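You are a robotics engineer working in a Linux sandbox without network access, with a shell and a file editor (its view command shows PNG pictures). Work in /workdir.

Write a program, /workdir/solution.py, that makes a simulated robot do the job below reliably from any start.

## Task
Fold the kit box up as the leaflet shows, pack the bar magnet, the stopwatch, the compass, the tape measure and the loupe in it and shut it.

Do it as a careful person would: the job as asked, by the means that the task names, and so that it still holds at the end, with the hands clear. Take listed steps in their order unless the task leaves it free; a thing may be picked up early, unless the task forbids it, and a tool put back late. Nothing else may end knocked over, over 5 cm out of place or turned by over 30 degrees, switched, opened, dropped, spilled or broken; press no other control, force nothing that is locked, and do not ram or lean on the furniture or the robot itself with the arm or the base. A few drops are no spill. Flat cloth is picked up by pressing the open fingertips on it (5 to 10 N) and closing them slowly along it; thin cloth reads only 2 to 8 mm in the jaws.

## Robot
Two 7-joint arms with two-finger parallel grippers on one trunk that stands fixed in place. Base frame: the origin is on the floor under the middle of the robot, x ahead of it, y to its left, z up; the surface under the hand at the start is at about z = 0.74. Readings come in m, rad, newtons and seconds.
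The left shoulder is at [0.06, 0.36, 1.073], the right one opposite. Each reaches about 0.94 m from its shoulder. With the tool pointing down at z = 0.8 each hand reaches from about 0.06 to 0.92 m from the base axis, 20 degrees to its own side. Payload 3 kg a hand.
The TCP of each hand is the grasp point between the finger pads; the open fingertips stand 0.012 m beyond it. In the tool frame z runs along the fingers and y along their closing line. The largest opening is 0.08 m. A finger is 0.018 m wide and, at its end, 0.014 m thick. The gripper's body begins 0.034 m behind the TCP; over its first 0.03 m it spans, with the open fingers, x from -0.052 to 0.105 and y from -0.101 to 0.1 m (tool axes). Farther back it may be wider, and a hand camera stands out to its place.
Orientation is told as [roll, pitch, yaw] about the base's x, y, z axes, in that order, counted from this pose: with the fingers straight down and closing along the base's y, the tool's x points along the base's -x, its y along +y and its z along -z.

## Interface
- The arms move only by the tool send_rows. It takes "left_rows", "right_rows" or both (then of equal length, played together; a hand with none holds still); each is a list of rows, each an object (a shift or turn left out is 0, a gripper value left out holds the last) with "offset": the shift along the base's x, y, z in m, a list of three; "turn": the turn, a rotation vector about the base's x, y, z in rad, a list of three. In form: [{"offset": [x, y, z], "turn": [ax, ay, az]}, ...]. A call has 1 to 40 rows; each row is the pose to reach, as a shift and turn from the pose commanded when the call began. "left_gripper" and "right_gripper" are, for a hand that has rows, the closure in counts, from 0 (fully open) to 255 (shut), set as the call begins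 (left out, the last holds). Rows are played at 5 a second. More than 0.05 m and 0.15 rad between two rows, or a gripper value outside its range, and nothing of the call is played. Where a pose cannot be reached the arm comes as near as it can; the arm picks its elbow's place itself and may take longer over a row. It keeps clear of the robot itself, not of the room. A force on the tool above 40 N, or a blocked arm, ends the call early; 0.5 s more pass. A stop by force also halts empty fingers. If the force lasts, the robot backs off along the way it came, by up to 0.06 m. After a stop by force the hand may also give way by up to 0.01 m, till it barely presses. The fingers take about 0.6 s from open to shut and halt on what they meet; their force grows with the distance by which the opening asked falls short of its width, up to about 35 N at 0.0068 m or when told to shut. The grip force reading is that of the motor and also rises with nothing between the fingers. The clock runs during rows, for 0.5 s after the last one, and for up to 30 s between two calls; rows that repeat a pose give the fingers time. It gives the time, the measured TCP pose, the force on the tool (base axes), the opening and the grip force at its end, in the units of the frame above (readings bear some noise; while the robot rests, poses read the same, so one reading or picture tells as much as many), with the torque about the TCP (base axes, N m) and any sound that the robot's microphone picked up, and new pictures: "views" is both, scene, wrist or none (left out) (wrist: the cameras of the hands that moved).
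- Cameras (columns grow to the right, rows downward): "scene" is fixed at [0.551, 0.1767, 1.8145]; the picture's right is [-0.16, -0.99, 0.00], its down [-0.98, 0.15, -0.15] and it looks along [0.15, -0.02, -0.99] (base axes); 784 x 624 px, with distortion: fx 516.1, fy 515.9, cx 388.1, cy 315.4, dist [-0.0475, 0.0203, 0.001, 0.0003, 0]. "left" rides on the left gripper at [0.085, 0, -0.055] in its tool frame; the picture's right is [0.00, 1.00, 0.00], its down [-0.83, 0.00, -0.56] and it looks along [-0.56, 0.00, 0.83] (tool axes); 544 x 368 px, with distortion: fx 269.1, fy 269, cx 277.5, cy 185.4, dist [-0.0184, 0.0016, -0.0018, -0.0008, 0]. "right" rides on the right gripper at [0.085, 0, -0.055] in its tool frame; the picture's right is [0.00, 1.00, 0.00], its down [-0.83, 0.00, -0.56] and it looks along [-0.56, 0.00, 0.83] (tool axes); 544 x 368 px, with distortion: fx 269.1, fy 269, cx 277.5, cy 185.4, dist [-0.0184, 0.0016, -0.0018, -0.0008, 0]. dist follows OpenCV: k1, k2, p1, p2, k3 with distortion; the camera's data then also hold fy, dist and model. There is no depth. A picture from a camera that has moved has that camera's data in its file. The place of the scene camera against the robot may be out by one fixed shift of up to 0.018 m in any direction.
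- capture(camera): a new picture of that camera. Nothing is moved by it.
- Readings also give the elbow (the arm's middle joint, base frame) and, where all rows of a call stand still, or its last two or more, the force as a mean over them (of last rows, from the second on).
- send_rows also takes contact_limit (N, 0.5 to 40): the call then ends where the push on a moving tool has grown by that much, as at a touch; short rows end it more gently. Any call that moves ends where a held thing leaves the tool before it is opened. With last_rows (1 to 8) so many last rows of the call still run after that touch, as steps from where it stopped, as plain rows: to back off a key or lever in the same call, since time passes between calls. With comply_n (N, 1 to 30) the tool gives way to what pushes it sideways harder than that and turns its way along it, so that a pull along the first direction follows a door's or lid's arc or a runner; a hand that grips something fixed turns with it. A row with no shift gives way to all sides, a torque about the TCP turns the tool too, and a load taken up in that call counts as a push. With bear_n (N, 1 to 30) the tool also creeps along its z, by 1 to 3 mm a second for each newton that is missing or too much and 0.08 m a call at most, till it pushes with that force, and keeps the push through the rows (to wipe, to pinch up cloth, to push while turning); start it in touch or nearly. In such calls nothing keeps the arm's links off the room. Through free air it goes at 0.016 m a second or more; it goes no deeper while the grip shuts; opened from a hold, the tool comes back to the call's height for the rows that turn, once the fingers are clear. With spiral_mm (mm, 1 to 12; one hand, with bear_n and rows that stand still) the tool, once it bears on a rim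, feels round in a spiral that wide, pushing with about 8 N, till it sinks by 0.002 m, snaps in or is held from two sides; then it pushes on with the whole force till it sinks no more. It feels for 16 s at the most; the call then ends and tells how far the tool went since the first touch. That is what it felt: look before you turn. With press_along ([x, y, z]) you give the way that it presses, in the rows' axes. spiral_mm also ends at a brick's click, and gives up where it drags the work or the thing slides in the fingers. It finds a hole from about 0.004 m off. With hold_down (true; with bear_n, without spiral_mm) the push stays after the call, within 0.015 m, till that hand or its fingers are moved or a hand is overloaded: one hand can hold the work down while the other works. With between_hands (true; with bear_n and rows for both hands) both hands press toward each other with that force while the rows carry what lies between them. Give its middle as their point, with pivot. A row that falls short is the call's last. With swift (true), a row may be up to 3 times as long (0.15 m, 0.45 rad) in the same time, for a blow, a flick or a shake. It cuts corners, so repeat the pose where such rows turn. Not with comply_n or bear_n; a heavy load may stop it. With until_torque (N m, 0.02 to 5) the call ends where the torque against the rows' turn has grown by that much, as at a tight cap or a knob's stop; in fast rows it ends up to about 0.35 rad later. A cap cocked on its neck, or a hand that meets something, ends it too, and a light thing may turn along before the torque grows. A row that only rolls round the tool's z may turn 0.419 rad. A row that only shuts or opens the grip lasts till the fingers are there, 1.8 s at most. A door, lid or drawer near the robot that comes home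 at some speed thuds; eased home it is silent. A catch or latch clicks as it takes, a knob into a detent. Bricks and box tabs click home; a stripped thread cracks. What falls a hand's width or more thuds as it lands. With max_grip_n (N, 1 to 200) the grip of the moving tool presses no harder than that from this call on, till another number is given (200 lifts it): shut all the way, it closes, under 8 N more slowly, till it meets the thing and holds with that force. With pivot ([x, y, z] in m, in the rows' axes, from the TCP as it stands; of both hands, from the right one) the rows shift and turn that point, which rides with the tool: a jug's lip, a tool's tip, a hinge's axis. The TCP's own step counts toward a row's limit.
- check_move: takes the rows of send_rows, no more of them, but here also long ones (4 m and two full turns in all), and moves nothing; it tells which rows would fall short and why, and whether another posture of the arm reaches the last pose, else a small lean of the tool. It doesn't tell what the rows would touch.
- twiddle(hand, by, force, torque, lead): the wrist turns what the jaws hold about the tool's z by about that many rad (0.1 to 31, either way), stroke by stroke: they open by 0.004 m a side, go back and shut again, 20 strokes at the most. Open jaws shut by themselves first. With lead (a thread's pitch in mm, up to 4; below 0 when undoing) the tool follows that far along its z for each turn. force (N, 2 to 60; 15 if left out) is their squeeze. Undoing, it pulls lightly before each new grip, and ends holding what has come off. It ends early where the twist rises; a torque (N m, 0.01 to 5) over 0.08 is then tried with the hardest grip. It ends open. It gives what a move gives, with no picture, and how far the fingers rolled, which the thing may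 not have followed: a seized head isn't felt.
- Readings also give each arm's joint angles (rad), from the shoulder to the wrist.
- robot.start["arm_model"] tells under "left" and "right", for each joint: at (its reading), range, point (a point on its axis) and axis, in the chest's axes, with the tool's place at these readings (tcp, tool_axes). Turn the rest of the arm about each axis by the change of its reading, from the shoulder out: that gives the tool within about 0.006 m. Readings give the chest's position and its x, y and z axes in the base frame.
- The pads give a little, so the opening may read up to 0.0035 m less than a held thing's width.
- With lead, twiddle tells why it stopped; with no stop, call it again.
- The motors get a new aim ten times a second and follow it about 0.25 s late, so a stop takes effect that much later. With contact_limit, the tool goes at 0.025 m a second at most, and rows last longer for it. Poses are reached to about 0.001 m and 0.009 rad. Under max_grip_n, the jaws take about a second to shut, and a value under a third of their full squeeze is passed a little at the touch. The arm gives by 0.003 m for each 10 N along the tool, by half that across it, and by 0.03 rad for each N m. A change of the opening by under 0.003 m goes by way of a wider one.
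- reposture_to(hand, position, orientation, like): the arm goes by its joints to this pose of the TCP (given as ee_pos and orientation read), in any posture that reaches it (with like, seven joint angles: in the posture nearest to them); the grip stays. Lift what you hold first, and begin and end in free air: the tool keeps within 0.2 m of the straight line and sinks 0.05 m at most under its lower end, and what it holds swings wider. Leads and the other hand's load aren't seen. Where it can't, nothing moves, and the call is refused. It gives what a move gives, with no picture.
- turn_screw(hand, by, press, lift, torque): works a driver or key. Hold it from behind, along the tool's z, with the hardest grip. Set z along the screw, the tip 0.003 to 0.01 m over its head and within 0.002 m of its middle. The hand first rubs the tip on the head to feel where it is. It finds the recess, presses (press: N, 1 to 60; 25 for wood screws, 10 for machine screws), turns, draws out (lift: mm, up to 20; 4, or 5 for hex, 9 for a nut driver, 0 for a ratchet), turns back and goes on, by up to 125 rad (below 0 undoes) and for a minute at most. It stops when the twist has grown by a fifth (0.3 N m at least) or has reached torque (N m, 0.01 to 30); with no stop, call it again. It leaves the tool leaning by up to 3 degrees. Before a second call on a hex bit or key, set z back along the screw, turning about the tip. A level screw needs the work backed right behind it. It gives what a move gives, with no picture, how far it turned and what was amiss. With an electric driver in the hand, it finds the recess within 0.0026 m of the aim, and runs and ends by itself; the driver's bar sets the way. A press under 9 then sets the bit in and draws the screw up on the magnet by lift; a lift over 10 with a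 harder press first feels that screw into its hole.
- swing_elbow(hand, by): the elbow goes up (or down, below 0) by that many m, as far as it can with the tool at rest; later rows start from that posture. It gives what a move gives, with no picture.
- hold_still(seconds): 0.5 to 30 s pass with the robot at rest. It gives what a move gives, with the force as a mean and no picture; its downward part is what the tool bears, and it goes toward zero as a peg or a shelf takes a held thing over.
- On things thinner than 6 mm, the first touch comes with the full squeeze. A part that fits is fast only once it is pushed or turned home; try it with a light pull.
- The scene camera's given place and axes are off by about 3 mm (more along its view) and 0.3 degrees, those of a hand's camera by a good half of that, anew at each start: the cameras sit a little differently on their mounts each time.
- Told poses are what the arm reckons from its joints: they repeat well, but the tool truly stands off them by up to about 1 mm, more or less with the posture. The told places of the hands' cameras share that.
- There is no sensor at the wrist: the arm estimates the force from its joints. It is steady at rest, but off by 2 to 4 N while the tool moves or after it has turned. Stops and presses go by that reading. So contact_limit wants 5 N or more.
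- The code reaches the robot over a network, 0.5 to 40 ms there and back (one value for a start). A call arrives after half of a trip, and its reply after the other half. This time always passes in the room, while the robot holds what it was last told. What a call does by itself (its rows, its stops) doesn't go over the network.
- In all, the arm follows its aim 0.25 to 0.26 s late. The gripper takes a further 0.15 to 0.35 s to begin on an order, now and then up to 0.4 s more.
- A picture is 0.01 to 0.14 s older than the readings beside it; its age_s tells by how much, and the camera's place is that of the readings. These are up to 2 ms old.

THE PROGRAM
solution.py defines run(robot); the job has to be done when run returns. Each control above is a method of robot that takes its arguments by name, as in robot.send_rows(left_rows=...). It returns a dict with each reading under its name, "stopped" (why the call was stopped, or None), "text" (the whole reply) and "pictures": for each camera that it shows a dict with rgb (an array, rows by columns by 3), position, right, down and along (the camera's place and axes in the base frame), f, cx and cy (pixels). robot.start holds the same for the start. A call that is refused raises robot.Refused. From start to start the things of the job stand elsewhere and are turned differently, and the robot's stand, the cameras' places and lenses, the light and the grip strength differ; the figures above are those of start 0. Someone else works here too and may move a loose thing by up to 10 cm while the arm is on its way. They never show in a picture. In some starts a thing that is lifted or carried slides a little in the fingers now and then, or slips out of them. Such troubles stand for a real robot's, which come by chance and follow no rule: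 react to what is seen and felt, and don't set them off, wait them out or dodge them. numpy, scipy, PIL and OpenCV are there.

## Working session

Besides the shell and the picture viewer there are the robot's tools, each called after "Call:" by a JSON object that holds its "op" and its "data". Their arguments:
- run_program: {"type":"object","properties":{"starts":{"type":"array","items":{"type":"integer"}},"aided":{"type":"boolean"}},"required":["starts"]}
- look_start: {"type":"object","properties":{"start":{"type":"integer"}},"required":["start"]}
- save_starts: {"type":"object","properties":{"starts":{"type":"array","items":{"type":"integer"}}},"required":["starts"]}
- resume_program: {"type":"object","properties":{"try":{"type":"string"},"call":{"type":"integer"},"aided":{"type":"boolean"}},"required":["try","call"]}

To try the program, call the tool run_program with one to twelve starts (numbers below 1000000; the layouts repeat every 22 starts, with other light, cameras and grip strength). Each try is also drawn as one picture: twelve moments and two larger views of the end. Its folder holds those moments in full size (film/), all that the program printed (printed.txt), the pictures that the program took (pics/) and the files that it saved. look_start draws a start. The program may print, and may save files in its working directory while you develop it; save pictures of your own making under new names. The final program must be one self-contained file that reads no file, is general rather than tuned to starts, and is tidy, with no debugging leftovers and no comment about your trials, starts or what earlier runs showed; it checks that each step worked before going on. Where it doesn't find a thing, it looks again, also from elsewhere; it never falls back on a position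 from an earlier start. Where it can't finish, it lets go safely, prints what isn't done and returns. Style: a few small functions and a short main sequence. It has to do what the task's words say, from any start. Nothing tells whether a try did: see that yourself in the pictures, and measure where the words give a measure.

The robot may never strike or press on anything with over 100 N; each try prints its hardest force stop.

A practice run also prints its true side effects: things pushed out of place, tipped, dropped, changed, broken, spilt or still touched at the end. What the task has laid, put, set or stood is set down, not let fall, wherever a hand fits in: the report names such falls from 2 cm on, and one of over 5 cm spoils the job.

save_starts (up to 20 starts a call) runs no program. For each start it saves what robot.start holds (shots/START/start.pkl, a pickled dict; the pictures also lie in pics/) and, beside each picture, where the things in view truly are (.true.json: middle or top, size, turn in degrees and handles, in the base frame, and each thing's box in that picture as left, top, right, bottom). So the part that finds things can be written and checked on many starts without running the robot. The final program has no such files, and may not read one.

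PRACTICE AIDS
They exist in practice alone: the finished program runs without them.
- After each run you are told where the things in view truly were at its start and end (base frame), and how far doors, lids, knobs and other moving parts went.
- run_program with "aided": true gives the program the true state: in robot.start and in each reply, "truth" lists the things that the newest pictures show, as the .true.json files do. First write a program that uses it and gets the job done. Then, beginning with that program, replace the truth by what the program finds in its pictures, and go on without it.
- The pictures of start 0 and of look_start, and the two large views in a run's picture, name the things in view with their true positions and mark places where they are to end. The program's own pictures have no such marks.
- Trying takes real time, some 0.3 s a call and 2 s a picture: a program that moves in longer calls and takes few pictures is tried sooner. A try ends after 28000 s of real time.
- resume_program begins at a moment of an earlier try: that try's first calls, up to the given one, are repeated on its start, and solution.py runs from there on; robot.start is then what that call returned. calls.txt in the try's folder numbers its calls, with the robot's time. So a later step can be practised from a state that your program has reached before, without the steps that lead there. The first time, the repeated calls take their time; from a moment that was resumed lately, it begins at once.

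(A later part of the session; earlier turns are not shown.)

```bash
cd /workdir && cat src/a_head.py src/b_model.py && cat mk.py dbg.py
```

```text
"""Fold the kit box, pack the five things in it and shut it.

Lengths are in mm and angles in degrees. The room frame is the base frame lowered onto
the table top. The box frame has its origin in the middle of the box's floor, with X away
from the robot and Y toward the front wall, which lies on the robot's left.
"""
from collections import namedtuple
from functools import partial
from itertools import product, takewhile

import cv2
import numpy as np
from scipy.spatial.transform import Rotation

TABLE_Z = 740
HANDS = ('left', 'right')
SIDE = {'left': 1, 'right': -1}
X, Y, Z = np.eye(3)
ROOM = np.zeros(3)
TRIES = 3


class Trouble(Exception):
    """A step did not work."""


def vec(*parts):
    return np.array(parts, float)


def turn(axis, angle):
    return cv2.Rodrigues(axis * np.radians(angle))[0]


def ray(angle, zero=X, quarter=Y):
    """The direction that lies at this angle from `zero` toward `quarter`."""
    return zero * np.cos(np.radians(angle)) + quarter * np.sin(np.radians(angle))


def wrap(angle, period):
    return (angle + period / 2) % period - period / 2


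def place(frame, points):
    """Points of a frame (x, y, yaw) on the table, in the room."""
    return points @ turn(Z, frame[2]).T + vec(frame[0], frame[1], 0)


def unplace(frame, points):
    return (points - vec(frame[0], frame[1], 0)) @ turn(Z, frame[2])


# ---------------------------------------------------------------- the box and the things

def make_panels():
    """name: (parent, a point of its crease, direction away from it, corners) on the flat blank."""
    def strip(*edge):
        return list(edge) + [(-x, y) for x, y in edge[::-1]]

    panels = {
        'floor': (None, (0, 0), Y, strip((86.6, -81.5), (86.6, 81.5))),
        'front': ('floor', (0, 81.5), Y, strip((88, 81.5), (88, 132.5))),
        'top': ('front', (0, 132.5), Y, strip((86, 132.5), (86, 139.4))),
        'inner': ('top', (0, 139.4), Y, strip((85, 139.4), (82, 188.5))),
        'back': ('floor', (0, -81.5), -Y, strip((88, -81.5), (88, -132.8))),
        'lid': ('back', (0, -132.8), -Y, strip((82, -132.8), (82, -285.6))),
        'flap': ('lid', (0, -285.6), -Y, strip((77, -285.6), (66, -329)))}
    wing = [(8, 0), (16, 17), (26, 26), (38, 34), (55, 42), (130, 42), (146, 0)]
    side = [(86.6, -78.3), (138.2, -78.3), (138.2, 78.3), (86.6, 78.3)]
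    ear = [(89.5, 78.3), (136.3, 78.3), (136.3, 117), (127, 136.5), (89.5, 136.5)]
    for s, end in ((1, 'far'), (-1, 'near')):
        panels[end + ' wing'] = ('lid', (s * 82, 0), s * X, [(s * (82 + h), -132.8 - a) for a, h in wing])
        panels[end + ' side'] = ('floor', (s * 86.6, 0), s * X, [(s * x, y) for x, y in side])
        for t, which in ((1, 'front'), (-1, 'back')):
            panels[f'{end} {which} ear'] = (end + ' side', (0, t * 78.3), t * Y, [(s * x, t * y) for x, y in ear])
    return {name: (parent, vec(*crease, 1.5), np.cross(out, Z), np.c_[corners, [1.5] * len(corners)])
            for name, (parent, crease, out, corners) in panels.items()}


PANELS = make_panels()


def box_faces(frame, folds):
    """(corners, normal) of each panel in the room, with the creases folded by `folds`."""
    moves, faces = {None: (turn(Z, frame[2]), vec(frame[0], frame[1], 0))}, {}
    for name, (parent, crease, axis, corners) in PANELS.items():
        R, shift = moves[parent]
        fold = turn(axis, folds.get(name, 0))
        R, shift = moves[name] = R @ fold, shift + R @ (crease - fold @ crease)
        faces[name] = corners @ R.T + shift, R[:, 2]
    return faces


# tint: None for a thing known by its white dial. A thing's spot is (x, y, direction of its
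# width). grips: directions of the jaws, counted from there. slot: its spot in the box.
Thing = namedtuple('Thing', 'tint width length height grips slot')
ANY_WAY = range(-90, 90, 15)
THINGS = {
    'bar magnet': Thing((0.99, -0.06), 18, 72, 16, [0], (-48, -36, 31)),
    'stopwatch': Thing(None, 50, None, 17, range(-45, 46, 15), (6, -5, 82)),
    'compass': Thing(None, 45, None, 17, ANY_WAY, (52, 23, 97)),
    'tape measure': Thing((0.25, -1.24), 48, None, 18, ANY_WAY, (-33, 37, 17)),
    'loupe': Thing((-0.5, -0.34), 34, 34, 22, [0, 90], (41, -51, 1))}
CROWN = np.array([(x, -y, 0) for x in (-4, 4) for y in (28, 34)])


def rim(name, inset=0):
    """Points round the foot of a thing, about its own middle."""
    thing = THINGS[name]
    if thing.length is None:
        return np.array([ray(a) * (thing.width / 2 - inset) for a in range(0, 360, 15)])
    corners = np.array([(1, 1, 0), (-1, 1, 0), (-1, -1, 0), (1, -1, 0)]) * (thing.width / 2, thing.length / 2, 0)
    return np.linspace(corners, np.roll(corners, 1, 0), 6, endpoint=False).reshape(-1, 3)


def footprint(name):
    return np.r_[rim(name), CROWN] if name == 'stopwatch' else rim(name)


def in_box(frame, spot):
    return bool(np.all(np.abs(unplace(frame, vec(*spot[:2], 0))) < 76))


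"""mk.py [final] | [stop=N] [verbose] [resume=RUN:STEP[:k]]  -> solution.py"""
import sys,glob,json
a=dict((x.split('=')+[1])[:2] for x in sys.argv[1:])
src=''.join(open(f).read() for f in sorted(glob.glob('/workdir/src/*.py')))
if 'final' not in a:
    res=None
    if 'resume' in a:
        run,step,*k=a['resume'].split(':'); d=glob.glob(f'/workdir/runs/{run}*')[0]
        res=[r for r in map(json.loads,open(d+'/states.txt')) if r['step']==int(step)][int(k[0]) if k else 0]
        print('resume',d,'call',res['call'])
    src+=f"\nRESUME={res!r}\nSTOP={a.get('stop')}\nVERBOSE={'verbose' in a}\n"+open('/workdir/dbg.py').read()
    if 'extra' in a: src+=open('/workdir/'+a['extra']).read()
open('/workdir/solution.py','w').write(src); compile(src,'solution.py','exec'); print(len(src.splitlines()),'lines')


# ======================= DEBUG HARNESS (never in the final file)
import zlib as _zlib, json as _json, time as _time
np.set_printoptions(precision=1, suppress=True, linewidth=220)
_TRUE={'near side':'right side','far side':'left side','near front ear':'right front ear','far front ear':'left front ear','near back ear':'right back ear','far back ear':'left back ear','front':'front wall','top':'wall top','inner':'inner wall','back':'back wall','lid':'lid','near wing':'right lid wing','far wing':'left lid wing','flap':'lid flap'}
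_SH=lambda n:''.join(w[0] for w in n.split()).upper() if ' ' in n else n[:3]
class _Spy:
    def __init__(s,r): s.r=r; s.n=0; s.T={}; s.start=r.start; s.Refused=r.Refused; s.t=0
    def __getattr__(s,k):
        f=getattr(s.r,k)
        def g(**kw):
            s.n+=1
            try: o=f(**kw)
            except s.r.Refused as e: print('   REFUSED',s.n,k,str(e)[:300]); raise
            s.t=o.get('time',s.t)
            if k=='capture':
                tr=o.get('truth') or []
                for t in (tr['things'] if isinstance(tr,dict) else tr): s.T[t['name']]=t
            else:
                s.T={}
                odd=[l[:200] for l in o['text'].split('\n') if not l.startswith(('time','left_','right_','chest','left joints','right joints','stops so far','truth')) and 'as much as was asked' not in l]
                if odd: print('   !',s.n,k,odd)
                if o['left_elbow'][1]>0.43: print('   ! elbow',s.n,o['left_elbow'])
                if VERBOSE and k=='send_rows': print('    ',s.n,' | '.join(f"{h[0]} {np.array(o[h+'_ee_pos'])*1000-(0,0,740)} F{np.array(o[h+'_wrist_force'])} g{o[h+'_finger_gap']*1000:.1f}" for h in HANDS if h+'_rows' in kw))
            return o
        return g
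def _true_frame(T):
    b=T.get('kit box')
    if not b or 'centre' not in b: return None
    return vec(b['centre'][0]*1000,b['centre'][1]*1000,b['yaw']%360-180)
_fit_box=fit_box
def fit_box(*a,**k):
    out=_fit_box(*a,**k); _fit_box.last=out[2]; return out
_see=Rig.see_box
def _see_box(self,views,free):
    ok=_see(self,views,free); T=self.robot.T; tf=_true_frame(T)
    tr={n:T['kit box '+m]['now'] for n,m in _TRUE.items() if 'kit box '+m in T and 'now' in T['kit box '+m]}
    print(f"  see {self.robot.n} fit {_fit_box.last:.2f} box {self.box}",('err %s tilt %s'%(self.box-tf,T['kit box'].get('tilt')) if tf is not None else ''),' '.join(f"{_SH(n)}={self.folds[n]:.0f}" for n in free),'| true',' '.join(f"{_SH(n)}={a:.0f}" for n,a in tr.items() if abs(a)>1) if free else '')
    return ok
Rig.see_box=_see_box
_find_things=find_things
def find_things(views,frame,names):
    out=_find_things(views,frame,names); T=_SPY.T
    def err(n):
        if n not in out: return 'MISSING'
        if n in T and 'centre' in T[n]:
            d=out[n][:2]-np.array(T[n]['centre'][:2])*1000; return f"({out[n][0]:.0f},{out[n][1]:.0f}) e{d[0]:.0f},{d[1]:.0f}"
        return f"({out[n][0]:.0f},{out[n][1]:.0f})"
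    print('  things',_SPY.n,' '.join(f"{n[:4]}{err(n)}" for n in names)); return out
_carry=carry
def carry(rig,hand,name,space,foot,goal):
    print('  carry',rig.robot.n,name,hand,rig.pose(hand),f'gap {rig.gap(hand):.1f} ->',goal,'box',unplace(rig.box,goal[:3])[:2])
    ok=_carry(rig,hand,name,space,foot,goal); print('   arrived',ok,rig.pose(hand),f'gap {rig.gap(hand):.1f}') if not ok or VERBOSE else 0; return ok
_run=run
def run(robot):
    global _SPY,Rig,STEPS
    _SPY=_Spy(robot); _Rig=Rig; allsteps=STEPS
    def make(r):
        rig=_Rig(r)
        if RESUME:
            rig.edge=RESUME['edge']; rig.box=vec(*RESUME['box']); rig.frame=vec(*RESUME['frame']); rig.folds=RESUME['folds']; rig.clicks=RESUME['clicks']
            rig.mount={h:vec(*m) for h,m in RESUME['mount'].items()}; rig.spots={n:vec(*p) for n,p in RESUME['spots'].items()}; _SPY.n=RESUME['call']; rig.clutter=np.frombuffer(_zlib.decompress(bytes.fromhex(RESUME['clutter'])),np.uint8).reshape(GRID[:2]) if RESUME['clutter'] else None
        return rig
    Rig=make
    def wrap_step(i,what,f):
        def g(rig):
            print(f'== {i} {what} (call {_SPY.n}, t={_SPY.t:.0f})')
            if rig.box is not None:
                with open('states.txt','a') as o: o.write(_json.dumps(dict(step=i,call=_SPY.n,edge=float(rig.edge),box=list(map(float,rig.box)),frame=list(map(float,rig.frame)),folds={k:float(v) for k,v in rig.folds.items()},clicks=rig.clicks,clutter=_zlib.compress(rig.clutter.tobytes(),9).hex() if rig.clutter is not None else None,mount={h:list(map(float,m)) for h,m in rig.mount.items()},spots={n:list(map(float,p)) for n,p in rig.spots.items()}))+'\n')
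            ok=f(rig)
            if i==0: print('  edge',rig.edge,'mount',rig.mount)
            return ok
        return g
    STEPS=[(w,wrap_step(i,w,f),n) for i,(w,f,n) in enumerate(allsteps)][(RESUME['step'] if RESUME else 0):STOP]
    _run(_SPY)
    print('END t',_SPY.t)
```

```bash
cd /workdir && cat src/c_see.py src/d_move.py
```

```text
# ---------------------------------------------------------------- seeing

RIM = 6                         # width of the table's wooden rim
CARD_TINT = (0.20, -0.26)       # log(red / green) and log(blue / green), against the grey table
FINGER = np.array([(x, y, z) for z, w, out in ((2, 12, 58), (-46, 16, 74)) for x in (-w, w) for y in (35, out)])


class View:
    """An undistorted hand-camera picture, with its colours taken against the table's grey."""

    def __init__(self, picture, pose, mount):
        lens = np.array([[picture['f'], 0, picture['cx']], [0, picture['fy'], picture['cy']], [0, 0, 1]])
        tip, R = pose
        self.eye = vec(*picture['position']) * 1000 - TABLE_Z * Z + R @ mount
        self.matrix = lens @ np.array([picture[k] for k in ('right', 'down', 'along')])
        rgb = cv2.undistort(picture['rgb'].astype(np.float32) + 5, lens, vec(*picture['dist']))
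        clear = (rgb.min(2) >= 5).astype(np.uint8)
        for s in (1, -1):
            cv2.fillConvexPoly(clear, cv2.convexHull(self.pixels(tip + FINGER * (1, s, 1) @ R.T).astype(np.int32)), 0)
        self.clear = cv2.erode(clear, np.ones((5, 5))) > 0
        log = np.log(cv2.GaussianBlur(rgb, (0, 0), 0.8) + 1e-3)
        colour = np.dstack([log[..., 0] - log[..., 1], log[..., 2] - log[..., 1], log[..., 1]])
        rows, cols = np.indices(clear.shape)
        rays = np.dstack([cols, rows, np.ones(clear.shape)]) @ np.linalg.inv(self.matrix).T
        self.ground = self.eye + rays * (self.eye[2] / np.maximum(-rays[..., 2:], 1e-3))
        seen = colour[self.clear & (np.linalg.norm(self.ground - self.eye, axis=2) < 3 * self.eye[2])]
        warmth = seen[:, 0] - seen[:, 1]
        self.colour = colour - np.median(seen[warmth < np.percentile(warmth, 12) + 0.2], axis=0)

    def pixels(self, points):
        p = (points - self.eye) @ self.matrix.T
        return p[..., :2] / np.maximum(p[..., 2:], 1)

    def like(self, tint, deeper=1.0):
        """From 1 where a pixel has this tint, or one up to `deeper` times as strong, down to -1."""
        tint = vec(*tint)
        strength = np.clip(self.colour[..., :2] @ tint / (tint @ tint), 1, deeper)
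        off = np.linalg.norm(self.colour[..., :2] - strength[..., None] * tint, axis=2) / np.linalg.norm(tint)
        return (np.clip(2 - 4 * off, -1, 1) * self.clear).astype(np.float32)

    def card(self, edge):
        """Card against the table, in light or shade; against the wooden floor, in full light only."""
        lit = np.minimum(self.like(CARD_TINT), np.clip(4 + 10 * self.colour[..., 2], -1, 1))
        return np.where(self.ground[..., 0] > edge + RIM + 4, self.like(CARD_TINT, 1.6), lit * 0.4 * self.clear).astype(np.float32)

    def white(self):
        """Colourless and brighter than its surroundings."""
        light = self.colour[..., 2]
        around = cv2.medianBlur(np.clip(128 + 80 * light, 0, 255).astype(np.uint8), 151) / 80 - 1.6
        grey = 3 - 16 * np.linalg.norm(self.colour[..., :2], axis=2)
        white = np.clip(np.minimum(10 * (light - around) - 2.3, grey), -1, 1) * self.clear
        return cv2.morphologyEx(white.astype(np.float32), cv2.MORPH_CLOSE, np.ones((3, 3)))

    def sample(self, layer, points):
        """The values of a layer of the picture at these points; 0 where they are out of sight."""
        where = self.pixels(points).astype(np.float32)
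        return cv2.remap(layer.astype(np.float32), where[..., 0], where[..., 1], cv2.INTER_LINEAR)

    def cover(self, shapes):
        """The pixels that these convex shapes cover."""
        mask = np.zeros(self.clear.shape, np.uint8)
        for corners in shapes:
            cv2.fillConvexPoly(mask, cv2.convexHull((self.pixels(corners) * 16).astype(np.int32)), 1, shift=4)
        return mask


def climb(score, start, steps):
    """The best of `score` near `start`, by trying ever smaller steps."""
    now, best = vec(*start), score(start)
    for size in (8, 4, 2, 1, 0.5):
        better = True
        while better:
            better = False
            for step in np.r_[np.diag(steps), -np.diag(steps)] * size:
                while (value := score(now + step)) > best:
                    now, best, better = now + step, value, True
    return now, best


def box_cover(view, frame, folds):
    faces = box_faces(frame, folds).values()
    return view.cover([corners + 1.5 * normal * np.sign(normal @ (view.eye - corners[0])) for corners, normal in faces])


def fit_box(views, edge, frame, folds, free=()):
    """Lay the box's outline on the card in the views: its frame, its folds and how well it fits.

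    The `free` creases are measured too; where the views cannot tell, they stay as given.
    """
    cards = [view.card(edge) for view in views]
    given = vec(*(folds.get(name, 0) for name in free))

    def covers(guess):
        return [box_cover(view, guess[:3], {**folds, **dict(zip(free, guess[3:]))}) for view in views]

    def score(guess):
        return sum(card.ravel() @ mask.ravel() for card, mask in zip(cards, covers(guess))) - np.abs(guess[3:] - given).sum()

    guess, _ = climb(lambda at: score(np.r_[at, given]), frame, [1, 1, 0.3])
    guess = np.r_[guess, given]
    for i in range(3, len(guess)):
        guess = max([guess] + [np.r_[guess[:i], angle, guess[i + 1:]] for angle in range(0, 100, 10)], key=score)
    guess, best = climb(score, guess, [1, 1, 0.3] + [2] * len(free))
    full = sum(np.abs(card).ravel() @ mask.ravel() for card, mask in zip(cards, covers(guess)))
    return guess[:3], {**folds, **dict(zip(free, guess[3:]))}, best / max(full, 5000)


def find_box(views, edge, folds):
    """The frame in which the box fits best, searched for all over the table."""
    starts = [vec(edge + 170, y, yaw) for y in (-100, 50, 200) for yaw in (-40, 0, 40)]
    return max((fit_box(views, edge, start, folds) for start in starts), key=lambda found: found[2])[0]


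def find_edge(views):
    """x of the table's front edge: its wooden rim ends where the grey top begins."""
    xs = np.arange(450, 650, 0.5)
    points = np.stack(np.meshgrid(xs, np.arange(-450, 450, 5.0), [0.0], indexing='ij'), -1)[:, :, 0]
    warm = sum(view.sample(view.clear & (view.colour[..., 0] - view.colour[..., 1] > 0.25), points) for view in views)
    seen = sum(view.sample(view.clear, points) for view in views)
    wood = xs[(warm.sum(1) > 0.8 * seen.sum(1)) & (seen.sum(1) > 60)]
    return wood.max() - RIM if len(wood) else None


def thing_cover(view, name, spot, floor):
    """The pixels that show a thing's tint, or its dial."""
    thing = THINGS[name]
    if thing.tint is None:
        return view.cover([place(spot, rim(name, inset=3) + (floor + thing.height - 1) * Z)])
    return view.cover([place(spot, np.r_[rim(name), rim(name) + thing.height * Z] + floor * Z)])


def read_dial(view, middle):
    """Whose dial this is, by the brass round it, and the way in which its red hand points."""
    dial = middle + np.array([[r * ray(a) for r in range(6, 26)] for a in range(0, 360, 3)])
    red, blue = (view.sample(view.colour[..., i], dial) for i in (0, 1))
    brass = np.percentile((-blue - 1.3 * red)[:, 13:].max(1), 75) > 0.1
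    return 'compass' if brass else 'stopwatch', 3 * red[:, :12].mean(1).argmax()


def sightings(view, name, frame):
    """(how well it fits, spot) for each patch of the view that may be this thing."""
    thing = THINGS[name]
    layer = view.like(thing.tint, 1.3) if thing.tint else view.white()
    for patch in cv2.findContours((layer > 0).astype(np.uint8), cv2.RETR_LIST, cv2.CHAIN_APPROX_NONE)[0]:
        hull = cv2.convexHull(patch)
        if cv2.contourArea(hull) < 60:
            continue
        shadow = cv2.moments(view.ground[hull[..., 1], hull[..., 0], :2].astype(np.float32))
        sight = vec(shadow['m10'], shadow['m01'], 0) / max(shadow['m00'], 1) - view.eye
        level = thing.height / 2 if thing.tint else thing.height - 1
        floor = 3 * in_box(frame, view.eye + sight * (1 - level / view.eye[2]))
        x, y, z = view.eye + sight * (1 - (floor + level) / view.eye[2])
        size = thing_cover(view, name, (x, y, 0), floor).sum()
        if abs(y) > 560 or not 480 < x < 1080 or not 0.4 * size < cv2.contourArea(hull) < 1.6 * size:
            continue
        if thing.tint:
            filled = cv2.fillConvexPoly(layer.copy(), hull, 1).ravel()
            spot, _ = max((climb(lambda at: filled @ thing_cover(view, name, at, floor).ravel(), (x, y, a), [1, 1, 2])
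                           for a in (range(0, 180, 30) if thing.length else [0])), key=lambda found: found[1])
        else:
            owner, pointer = read_dial(view, vec(x, y, z))
            spot = vec(x, y, pointer + 90)
            if owner != name:
                continue
        mask = thing_cover(view, name, spot, floor)
        halo = cv2.dilate(mask, np.ones((3, 3)), iterations=3 + int(np.sqrt(size) / 6)) - cv2.dilate(mask, np.ones((5, 5)))
        yield ((layer > 0) * mask).sum() / max(size, mask.sum()) - ((layer > 0) * halo).sum() / halo.sum(), spot


def find_things(views, frame, names):
    """name: spot of each of these things that the views show."""
    spots = {}
    for name in names:
        found = [pair for view in views for pair in sightings(view, name, frame) if pair[0] > 0.4]
        if found:
            spots[name] = max(found, key=lambda pair: pair[0])[1]
    return spots


# ---------------------------------------------------------------- moving
# A pose is the point between the fingertips and a lean: (x, y, z, yaw, roll, pitch). With no
# lean the fingers point down, the jaws lie along Y and the camera is on the robot's side.

DOWNWARD = np.diag([-1.0, 1, -1])
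OPEN = 80


def axes(lean):
    return turn(Y, lean[2]) @ turn(X, lean[1]) @ turn(Z, lean[0]) @ DOWNWARD


def lean_of(hand, R):
    """The lean with these tool axes, its yaw within the range of that wrist."""
    yaw, roll, pitch = Rotation.from_matrix(R @ DOWNWARD).as_euler('zxy', degrees=True)
    return wrap(yaw + 60 * SIDE[hand], 360) - 60 * SIDE[hand], roll, pitch


def pose(tip, lean):
    return np.r_[tip, lean].astype(float)


def above(at, rise):
    return at + vec(0, 0, rise, 0, 0, 0)


def level(at, height):
    return above(at, height - at[2])


def counts(gap):
    return int(round(255 * (1 - min(gap, OPEN) / OPEN)))


class Hands:
    """The two hands. Poses are given in `frame`; a move that ends early raises Trouble."""

    def __init__(self, robot):
        self.robot, self.reply = robot, robot.start
        self.frame = ROOM
        self.mount = {hand: np.zeros(3) for hand in HANDS}
        self.clicks = 0

    def tool(self, hand):
        """The fingertips' place and the tool's axes in the room."""
        R = Rotation.from_euler('xyz', self.reply[hand + '_orientation']).as_matrix() @ DOWNWARD
        return vec(*self.reply[hand + '_ee_pos']) * 1000 - TABLE_Z * Z + 12 * R[:, 2], R

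    def pose(self, hand):
        tip, R = self.tool(hand)
        return pose(unplace(self.frame, tip), lean_of(hand, turn(Z, -self.frame[2]) @ R))

    def gap(self, hand):
        return self.reply[hand + '_finger_gap'] * 1000

    def row(self, hand, at):
        tip, R = self.tool(hand)
        goal = turn(Z, self.frame[2]) @ axes(at[3:])
        offset = place(self.frame, at[:3]) - tip - 12 * (goal[:, 2] - R[:, 2])
        return {'offset': (offset / 1000).tolist(), 'turn': Rotation.from_matrix(goal @ R.T).as_rotvec().tolist()}

    def send(self, **call):
        self.reply = self.robot.send_rows(**call)
        text = self.reply['text']
        self.clicks += sum(line.count('click') for line in text.splitlines() if line.startswith('heard'))
        return self.reply['stopped'] or ('out of reach' in text and 'a pose is out of reach')

    def play(self, paths, step=40, **options):
        """Take the hands through their poses together, by `step` mm a row at most."""
        corners = np.array([[self.pose(hand), *path] for hand, path in paths.items()]).swapaxes(0, 1)
        poses, spin = [], min(0.75 * step, 7.5)
        for a, b in zip(corners, corners[1:]):
            rows = max(np.linalg.norm((b - a)[:, :3], axis=1).max() / step, np.abs(b - a)[:, 3:].sum(1).max() / spin, 1)
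            poses += list(np.linspace(a, b, int(np.ceil(rows)) + 1)[1:])
        while poses:
            batch = list(takewhile(lambda at: np.abs(at - poses[0])[:, 3].max() < 140, poses[:40]))
            poses = poses[len(batch):]
            stop = self.send(**{hand + '_rows': [self.row(hand, at[i]) for at in batch] for i, hand in enumerate(paths)}, **options)
            if stop and 'contact_limit' in options:
                return
            if stop:
                raise Trouble(stop)

    def move(self, hand, *path, gap=None, **options):
        if gap is not None:
            options[hand + '_gripper'] = counts(gap)
        self.play({hand: path}, **options)

    def grip(self, hand, gap, force=200):
        """Open or shut the jaws where they are; the opening that they come to."""
        self.send(**{hand + '_rows': [{'offset': [0, 0, 0]}] * 3, hand + '_gripper': counts(gap)}, max_grip_n=force)
        return self.gap(hand)

    def lift(self, hand, rise):
        self.move(hand, *(above(self.pose(hand), z) for z in (2, 5, 10, rise)))

    def feel(self, hand, at, step=0.8, limit=5):
        """Go to this pose, or till the hand meets something; how far short it stays."""
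        self.move(hand, at, step=step, contact_limit=limit)
        return np.linalg.norm((self.pose(hand) - at)[:3])

    def bear(self, hand, force, *path, step=10):
        """Push down with this force along the path, and keep pushing till the hand is moved."""
        self.move(hand, *path, *[path[-1] if path else self.pose(hand)] * 5, step=step,
                  bear_n=force, press_along=[0, 0, -1], hold_down=True)

    def press(self, hand, at, force):
        """Set the fingertips on card that lies on the table and hold it down."""
        start = level(at, 9 + 9 * np.sin(np.radians(abs(at[4]))))
        self.move(hand, above(start, 25), above(start, 6), start)
        self.feel(hand, above(start, -10))
        self.bear(hand, force)

    def wait(self, seconds):
        self.reply = self.robot.hold_still(seconds=seconds)

    def views(self, *hands):
        self.wait(0.5)
        return [View(self.robot.capture(camera=hand)['pictures'][hand], self.tool(hand), self.mount[hand]) for hand in hands]

    def withdraw(self, left):
        """Raise both hands, then take the left one to this pose in the room and the right one to its mirror image."""
        self.frame = ROOM
        ends = {'left': left, 'right': left * (1, -1, 1, -1, -1, 1)}
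        self.play({hand: [level(self.pose(hand), max(self.pose(hand)[2], 210)), ends[hand]] for hand in HANDS},
                  left_gripper=0, right_gripper=0)

    def let_go(self):
        """Open the jaws of a hand that pinches card, without lifting the card."""
        for hand in HANDS:
            if self.gap(hand) < 30:
                self.grip(hand, 34)
```

```bash
cd /workdir && cat src/e_plan.py src/f_pack.py
```

```text
# ---------------------------------------------------------------- keeping track and keeping clear

CELL, CORNER, GRID = 2, vec(380, -620, 0), (380, 620, 90)
OVER_EDGE = [pose((594, 195, 243), (0, 0, 25)), pose((640, 240, 320), (0, 0, 20))]
OVER_TABLE = [pose((590, 250, 340), (0, 0, 0)), pose((720, 195, 280), (0, 0, 0)), pose((620, 320, 260), (0, 0, 15))]


def cells(points):
    return np.clip((points - CORNER) / CELL + 0.5, 0, np.subtract(GRID, 1)).astype(np.int32)


def find_clutter(views, edge, shapes):
    """A map of the heights of what else stands about: it is taken to rise steeply behind any line that `shapes` don't explain."""
    points = np.moveaxis(np.indices(GRID[:2] + (1,))[..., 0], 0, -1) * CELL + CORNER
    marks = np.zeros(GRID[:2], np.uint8)
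    for view in views:
        lines = np.hypot(*np.gradient(cv2.GaussianBlur(view.colour[..., 2], (0, 0), 1))) > 0.025
        lines &= (cv2.dilate(view.cover(shapes), np.ones((21, 21))) | cv2.dilate(np.uint8(~view.clear), np.ones((7, 7)))) == 0
        _, labels, stats, _ = cv2.connectedComponentsWithStats(lines.astype(np.uint8))
        long = stats[:, 2:4].max(axis=1) > 70
        marks |= (view.sample(lines & long[labels], points) > 0.5) & (points[..., 0] > edge + 25)
    behind = np.maximum.accumulate(cv2.morphologyEx(marks, cv2.MORPH_CLOSE, np.ones((21, 41))), axis=0)
    return np.minimum(2 * CELL * behind.cumsum(axis=0), 250).astype(np.uint8)


class Space:
    """The free room round things that stand on the table, height by height."""

    def __init__(self, shapes, heights=0):
        for corners in shapes:
            foot = cv2.convexHull(cells(corners)[:, [1, 0]].copy())
            heights = np.maximum(heights, cv2.fillConvexPoly(np.zeros(GRID[:2], np.uint8), foot, int(corners[:, 2].max() + 1.5)))
        self.levels = np.array([CELL * np.minimum(cv2.distanceTransform((heights <= z).astype(np.uint8), cv2.DIST_L2, 5), 50)
                                for z in range(0, GRID[2] * CELL, CELL)], np.uint8)

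    def room(self, points):
        """How far it is, sideways, from each point to something that reaches higher."""
        x, y, z = cells(points).T
        return self.levels[z, x, y].astype(float)

    def crowding(self, points, margin):
        return (np.maximum(margin - self.room(points), 0) ** 2).sum()


class Rig(Hands):
    """The hands and what they have seen: the table's edge, the box, the things and the clutter."""

    def __init__(self, robot):
        super().__init__(robot)
        self.edge = self.box = self.clutter = None
        self.folds, self.spots = {}, {}

    def see_box(self, views, free):
        """Measure the box's frame and these creases; whether the box was found."""
        frame, folds, fit = fit_box(views, self.edge, self.box, self.folds, free)
        if fit < 0.6:
            frame, folds, fit = fit_box(views, self.edge, find_box(views, self.edge, self.folds), self.folds, free)
        if fit >= 0.6:
            self.box, self.folds = frame, folds
        return fit >= 0.6

    def look(self, *free):
        """Look at the box by the table's edge. Poses are then given in its frame."""
        for lookout in OVER_EDGE + OVER_TABLE:
            self.withdraw(lookout)
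            if self.see_box(self.views(*HANDS), free):
                self.frame = self.box
                return
        raise Trouble('the box is not in sight')

    def survey(self, *wanted):
        """Look over the table till the box and the wanted things are found. Poses are then given in the room."""
        spots = {}
        for lookout in OVER_TABLE + OVER_EDGE:
            self.withdraw(lookout)
            views = self.views(*HANDS)
            if self.see_box(views, ()):
                spots = {**find_things(views, self.box, THINGS), **spots}
                if all(name in spots for name in wanted):
                    self.spots.update(spots)
                    return
        raise Trouble('not in sight: ' + (', '.join(name for name in wanted if name not in spots) or 'the box'))

    def shapes(self, skip=None):
        things = [place(spot, np.r_[footprint(name), footprint(name) + (THINGS[name].height + 3) * Z])
                  for name, spot in self.spots.items() if name != skip]
        return things + [corners for corners, _ in box_faces(self.box, self.folds).values()]

    def space(self, name, taboo=()):
        """The free room for handling a thing; `taboo` are places where it must not be left."""
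        return Space(self.shapes(skip=name) + list(taboo), self.clutter)

    def edge_at(self, y):
        """X of the table's edge at this Y of the box frame."""
        return (self.edge - place(self.box, y * Y)[0]) / np.cos(np.radians(self.box[2]))

    def work_frame(self, inward=42):
        return vec(self.edge + inward, 40, 0)


def calibrate(rig, hand):
    """Find how far a hand's camera sits off its told place: that error turns round with the hand."""
    middle, seen = vec(0, 90 * SIDE[hand] - 30, 0), []
    rig.frame = rig.box
    for yaw in vec(45, -135) * SIDE[hand]:
        rig.move(hand, pose(middle - 65 * ray(yaw) + 240 * Z, (yaw, 0, 0)))
        seen.append(place(fit_box(rig.views(hand), rig.edge, rig.box, rig.folds)[0], middle))
    if np.linalg.norm(seen[0] - seen[1]) < 16:
        rig.mount[hand] += (seen[0] - seen[1]) / 2 @ rig.tool(hand)[1]
    rig.withdraw(OVER_TABLE[0])


def get_bearings(rig):
    """Bring the arms into a posture with the elbows in, and find the table's edge, the box and the things."""
    for hand in HANDS:
        tcp = OVER_TABLE[0][:3] * (1, SIDE[hand], 1) + (TABLE_Z + 12) * Z
        rig.reply = rig.robot.reposture_to(hand=hand, position=(tcp / 1000).tolist(), orientation=[0, 0, 0],
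                                           like=[0.1, -0.03, 0.1, 2.05, 0, 1.12, 0.2])
    for lookout in OVER_TABLE[:1] + OVER_EDGE:
        rig.withdraw(lookout)
        views = rig.views(*HANDS)
        rig.edge = find_edge(views)
        if rig.edge:
            break
    else:
        raise Trouble("the table's edge is not in sight")
    rig.box = find_box(views, rig.edge, rig.folds)
    for hand in HANDS:
        calibrate(rig, hand)
    views = rig.views(*HANDS)
    rig.edge = find_edge(views) or rig.edge
    rig.survey(*THINGS)
    rig.clutter = find_clutter(views, rig.edge, rig.shapes())
    return True


# ---------------------------------------------------------------- handling the things

SHOULDER, WRIST, REACH = vec(60, 360, 333), 180, 800
LOW, OVER_WALLS = 5, 12         # heights of the fingertips; from the second the gripper's body clears the box
BODY = np.array([(x, y, -46) for x in range(-52, 33, 12) for y in range(-100, 101, 10)]
                + [(x, y, -53) for x in range(45, 106, 12) for y in range(-45, 46, 10)])


def gripper(gap):
    """Points on the underside of the gripper, in its own axes."""
    fingers = [(x, s * (gap / 2 + out), z) for x in (-9, 0, 9) for s in (1, -1) for out, z in ((0, 0), (7, 0), (14, 0), (19, -23), (24, -42))]
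    return np.r_[fingers, BODY]


def posed(at, points):
    return at[:3] + points @ axes(at[3:]).T


def reaches(hand, at):
    """Whether the arm has this pose of the room within its length and its wrist's turn."""
    arm = posed(at, -WRIST * Z) - SHOULDER * (1, SIDE[hand], 1)
    twist = at[3] - np.degrees(np.arctan2(arm[1], arm[0])) + 60 * SIDE[hand]
    return np.linalg.norm(arm) < REACH and abs(twist) < 150 and -80 < at[1] * SIDE[hand] < 480


def choose_grip(rig, name, space, tilts, hands=HANDS):
    """(hand, pose) of the freest grip on a thing, tilted about the jaws' line if it lies far off."""
    thing, (x, y, direction) = THINGS[name], rig.spots[name]
    shape, options = gripper(thing.width + 18), []
    for hand, offset, flip, tilt, z in product(hands, thing.grips, (-90, 90), tilts, (LOW, OVER_WALLS - 1.5)):
        lean = lean_of(hand, turn(Z, direction + offset + flip) @ turn(Y, tilt) @ DOWNWARD)
        at = pose((x, y, z + 9 * np.sin(np.radians(abs(tilt)))), lean)
        if reaches(hand, at) and posed(at, shape)[:, 2].min() > 4:
            effort = abs(tilt) + abs(lean[0] + 45 * SIDE[hand]) / 5 + 15 * z - y * SIDE[hand] + abs(offset) * (name == 'stopwatch')
            options.append((space.crowding(posed(at, shape), 12) + effort, hand, at))
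    return min(options, key=lambda option: option[0])[1:] if options else (None, None)


def pick(rig, name, space, tilts):
    """Grip a thing where a close look finds it: the hand, its pose and the thing's foot in its axes."""
    hand, at = choose_grip(rig, name, space, tilts)
    if hand is None:
        raise Trouble(f'the {name} is out of reach')
    width = THINGS[name].width
    rig.move(hand, level(at, 240))
    for _ in range(TRIES):
        rig.move(hand, above(at, 70))
        seen = find_things(rig.views(hand), rig.box, [name])
        if not seen or np.linalg.norm((seen[name] - rig.spots[name])[:2]) > 25:
            raise Trouble(f'the {name} is no longer where it was')
        rig.spots.update(seen)
        before, (_, at) = at, choose_grip(rig, name, space, tilts, [hand])
        if at is None:
            raise Trouble(f'the {name} is out of reach')
        if np.linalg.norm((at - before)[:2]) < 10:
            break
    rig.move(hand, above(at, 70), above(at, 24), gap=width + 18, step=25)
    if rig.feel(hand, at, step=3, limit=8) > 5:
        raise Trouble(f'something is in the way of the grip on the {name}')
    if not -7 < rig.grip(hand, 0, force=20) - width < 4:
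        rig.grip(hand, width + 18)
        raise Trouble(f'the grip on the {name} missed')
    at = rig.pose(hand)
    foot = place((*at[:2], rig.spots[name][2]), footprint(name) + 3 * in_box(rig.box, at) * Z)
    return hand, at, (foot - at[:3]) @ axes(at[3:])


def carry(rig, hand, name, space, foot, goal):
    """Take the held thing to the goal, as low as it safely goes, and lower it; whether it got there."""
    start, shape = rig.pose(hand), np.r_[gripper(THINGS[name].width), foot]
    way = np.concatenate([posed(at, shape) for at in np.linspace(level(start, 0), level(goal, 0), 30)])
    height = 10 + next((z for z in range(30, 160, 5) if space.room(way + z * Z).min() > 8), 160)
    rig.move(hand, above(start, 4), level(start, height), level(goal, height), step=25)
    rig.move(hand, level(goal, height))
    return rig.feel(hand, goal, step=3, limit=8) < 8


def shift(rig, name, tilts, choose_goal, taboo=()):
    """Pick a thing up and set it down where `choose_goal` says, or else where it was."""
    space, width = rig.space(name, taboo), THINGS[name].width
    hand, start, foot = pick(rig, name, space, tilts)
    try:
        arrived = carry(rig, hand, name, space, foot, choose_goal(rig, hand, name, space, start, foot))
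    except Trouble as trouble:
        print(trouble)
        arrived = False
    if not arrived and rig.gap(hand) > width - 10:
        carry(rig, hand, name, space, foot, start)
    rig.grip(hand, width + 7)
    rig.lift(hand, 70)


def parking_place(rig, hand, name, space, start, foot):
    """The nearest free place on the table at which the thing can be gripped upright."""
    shape = gripper(THINGS[name].width + 7)
    goals = [pose((x, y * SIDE[hand], start[2] + 0.5), start[3:]) for x in np.arange(rig.edge + 70, 850, 10) for y in range(100, 421, 10)]
    return min((at for at in goals if reaches(hand, pose(at[:3] + 20 * X, (0, 0, 0))) and reaches(hand, at)), default=start,
               key=lambda at: space.crowding(posed(at, shape), 12) + space.crowding(posed(at, foot) * (1, 1, 0), 12)
               + space.crowding(posed(at, foot) + 8 * Z, 45) / 20 + np.linalg.norm(at - start))


def place_in_box(rig, hand, name, space, start, foot):
    """The thing's own slot in the box, or the nearest place that is free."""
    thing, options = THINGS[name], []
    shape = np.r_[gripper(thing.width + 7), foot]
    steps = [0, -2, 2, -4, 4, -8, 8] + [s * d for d in range(14, 115, 8) for s in (1, -1)]
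    for dx, dy, spin in product(steps, steps, range(-90, 270, 15)):
        tip = vec(thing.slot[0] + dx, thing.slot[1] + dy, max(start[2] + 3, OVER_WALLS))
        if np.abs(tip[:2]).max() < 70:
            yaw = wrap(rig.box[2] + thing.slot[2] - 90 + spin + 60 * SIDE[hand], 360) - 60 * SIDE[hand]
            options.append((np.hypot(dx, dy) + abs(wrap(spin, 180)) / 3 + abs(yaw - start[3]) / 100, pose(place(rig.box, tip), (yaw, 0, 0))))
    return min((option for option in options if reaches(hand, option[1])), default=(0, start),
               key=lambda option: option[0] + space.crowding(posed(option[1], shape), 5))[1]


def park(rig, name, taboo=()):
    shift(rig, name, (-36, -27, -18, -9, 0, 9, 18, 27, 36), parking_place, taboo)


def pack(rig, name):
    """Put a thing in the box; one that cannot be gripped upright is brought nearer first."""
    rig.survey(name)
    if in_box(rig.box, rig.spots[name]):
        return True
    space = rig.space(name)
    hand, at = choose_grip(rig, name, space, [0])
    if hand and space.room(posed(at, gripper(THINGS[name].width + 18))).min() > 3:
        shift(rig, name, [0], place_in_box)
    else:
        park(rig, name)
    return False


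def clear_work_place(rig):
    """Set aside what lies where the blank is to be slid and folded."""
    rig.survey(*THINGS)
    work = rig.work_frame()
    taboo = [corners for frame in np.linspace(rig.box, work, 12) for corners, _ in box_faces(frame, {}).values()]
    taboo += [place(work, np.array(list(product((-140, x), ys, [0])))) for x, ys in ((150, (-342, 203)), (205, (-295, 150)))]
    space = Space(taboo)
    for name, spot in rig.spots.items():
        if space.room(place(spot, rim(name))).min() == 0:
            park(rig, name, taboo)
            return False
    return True
```

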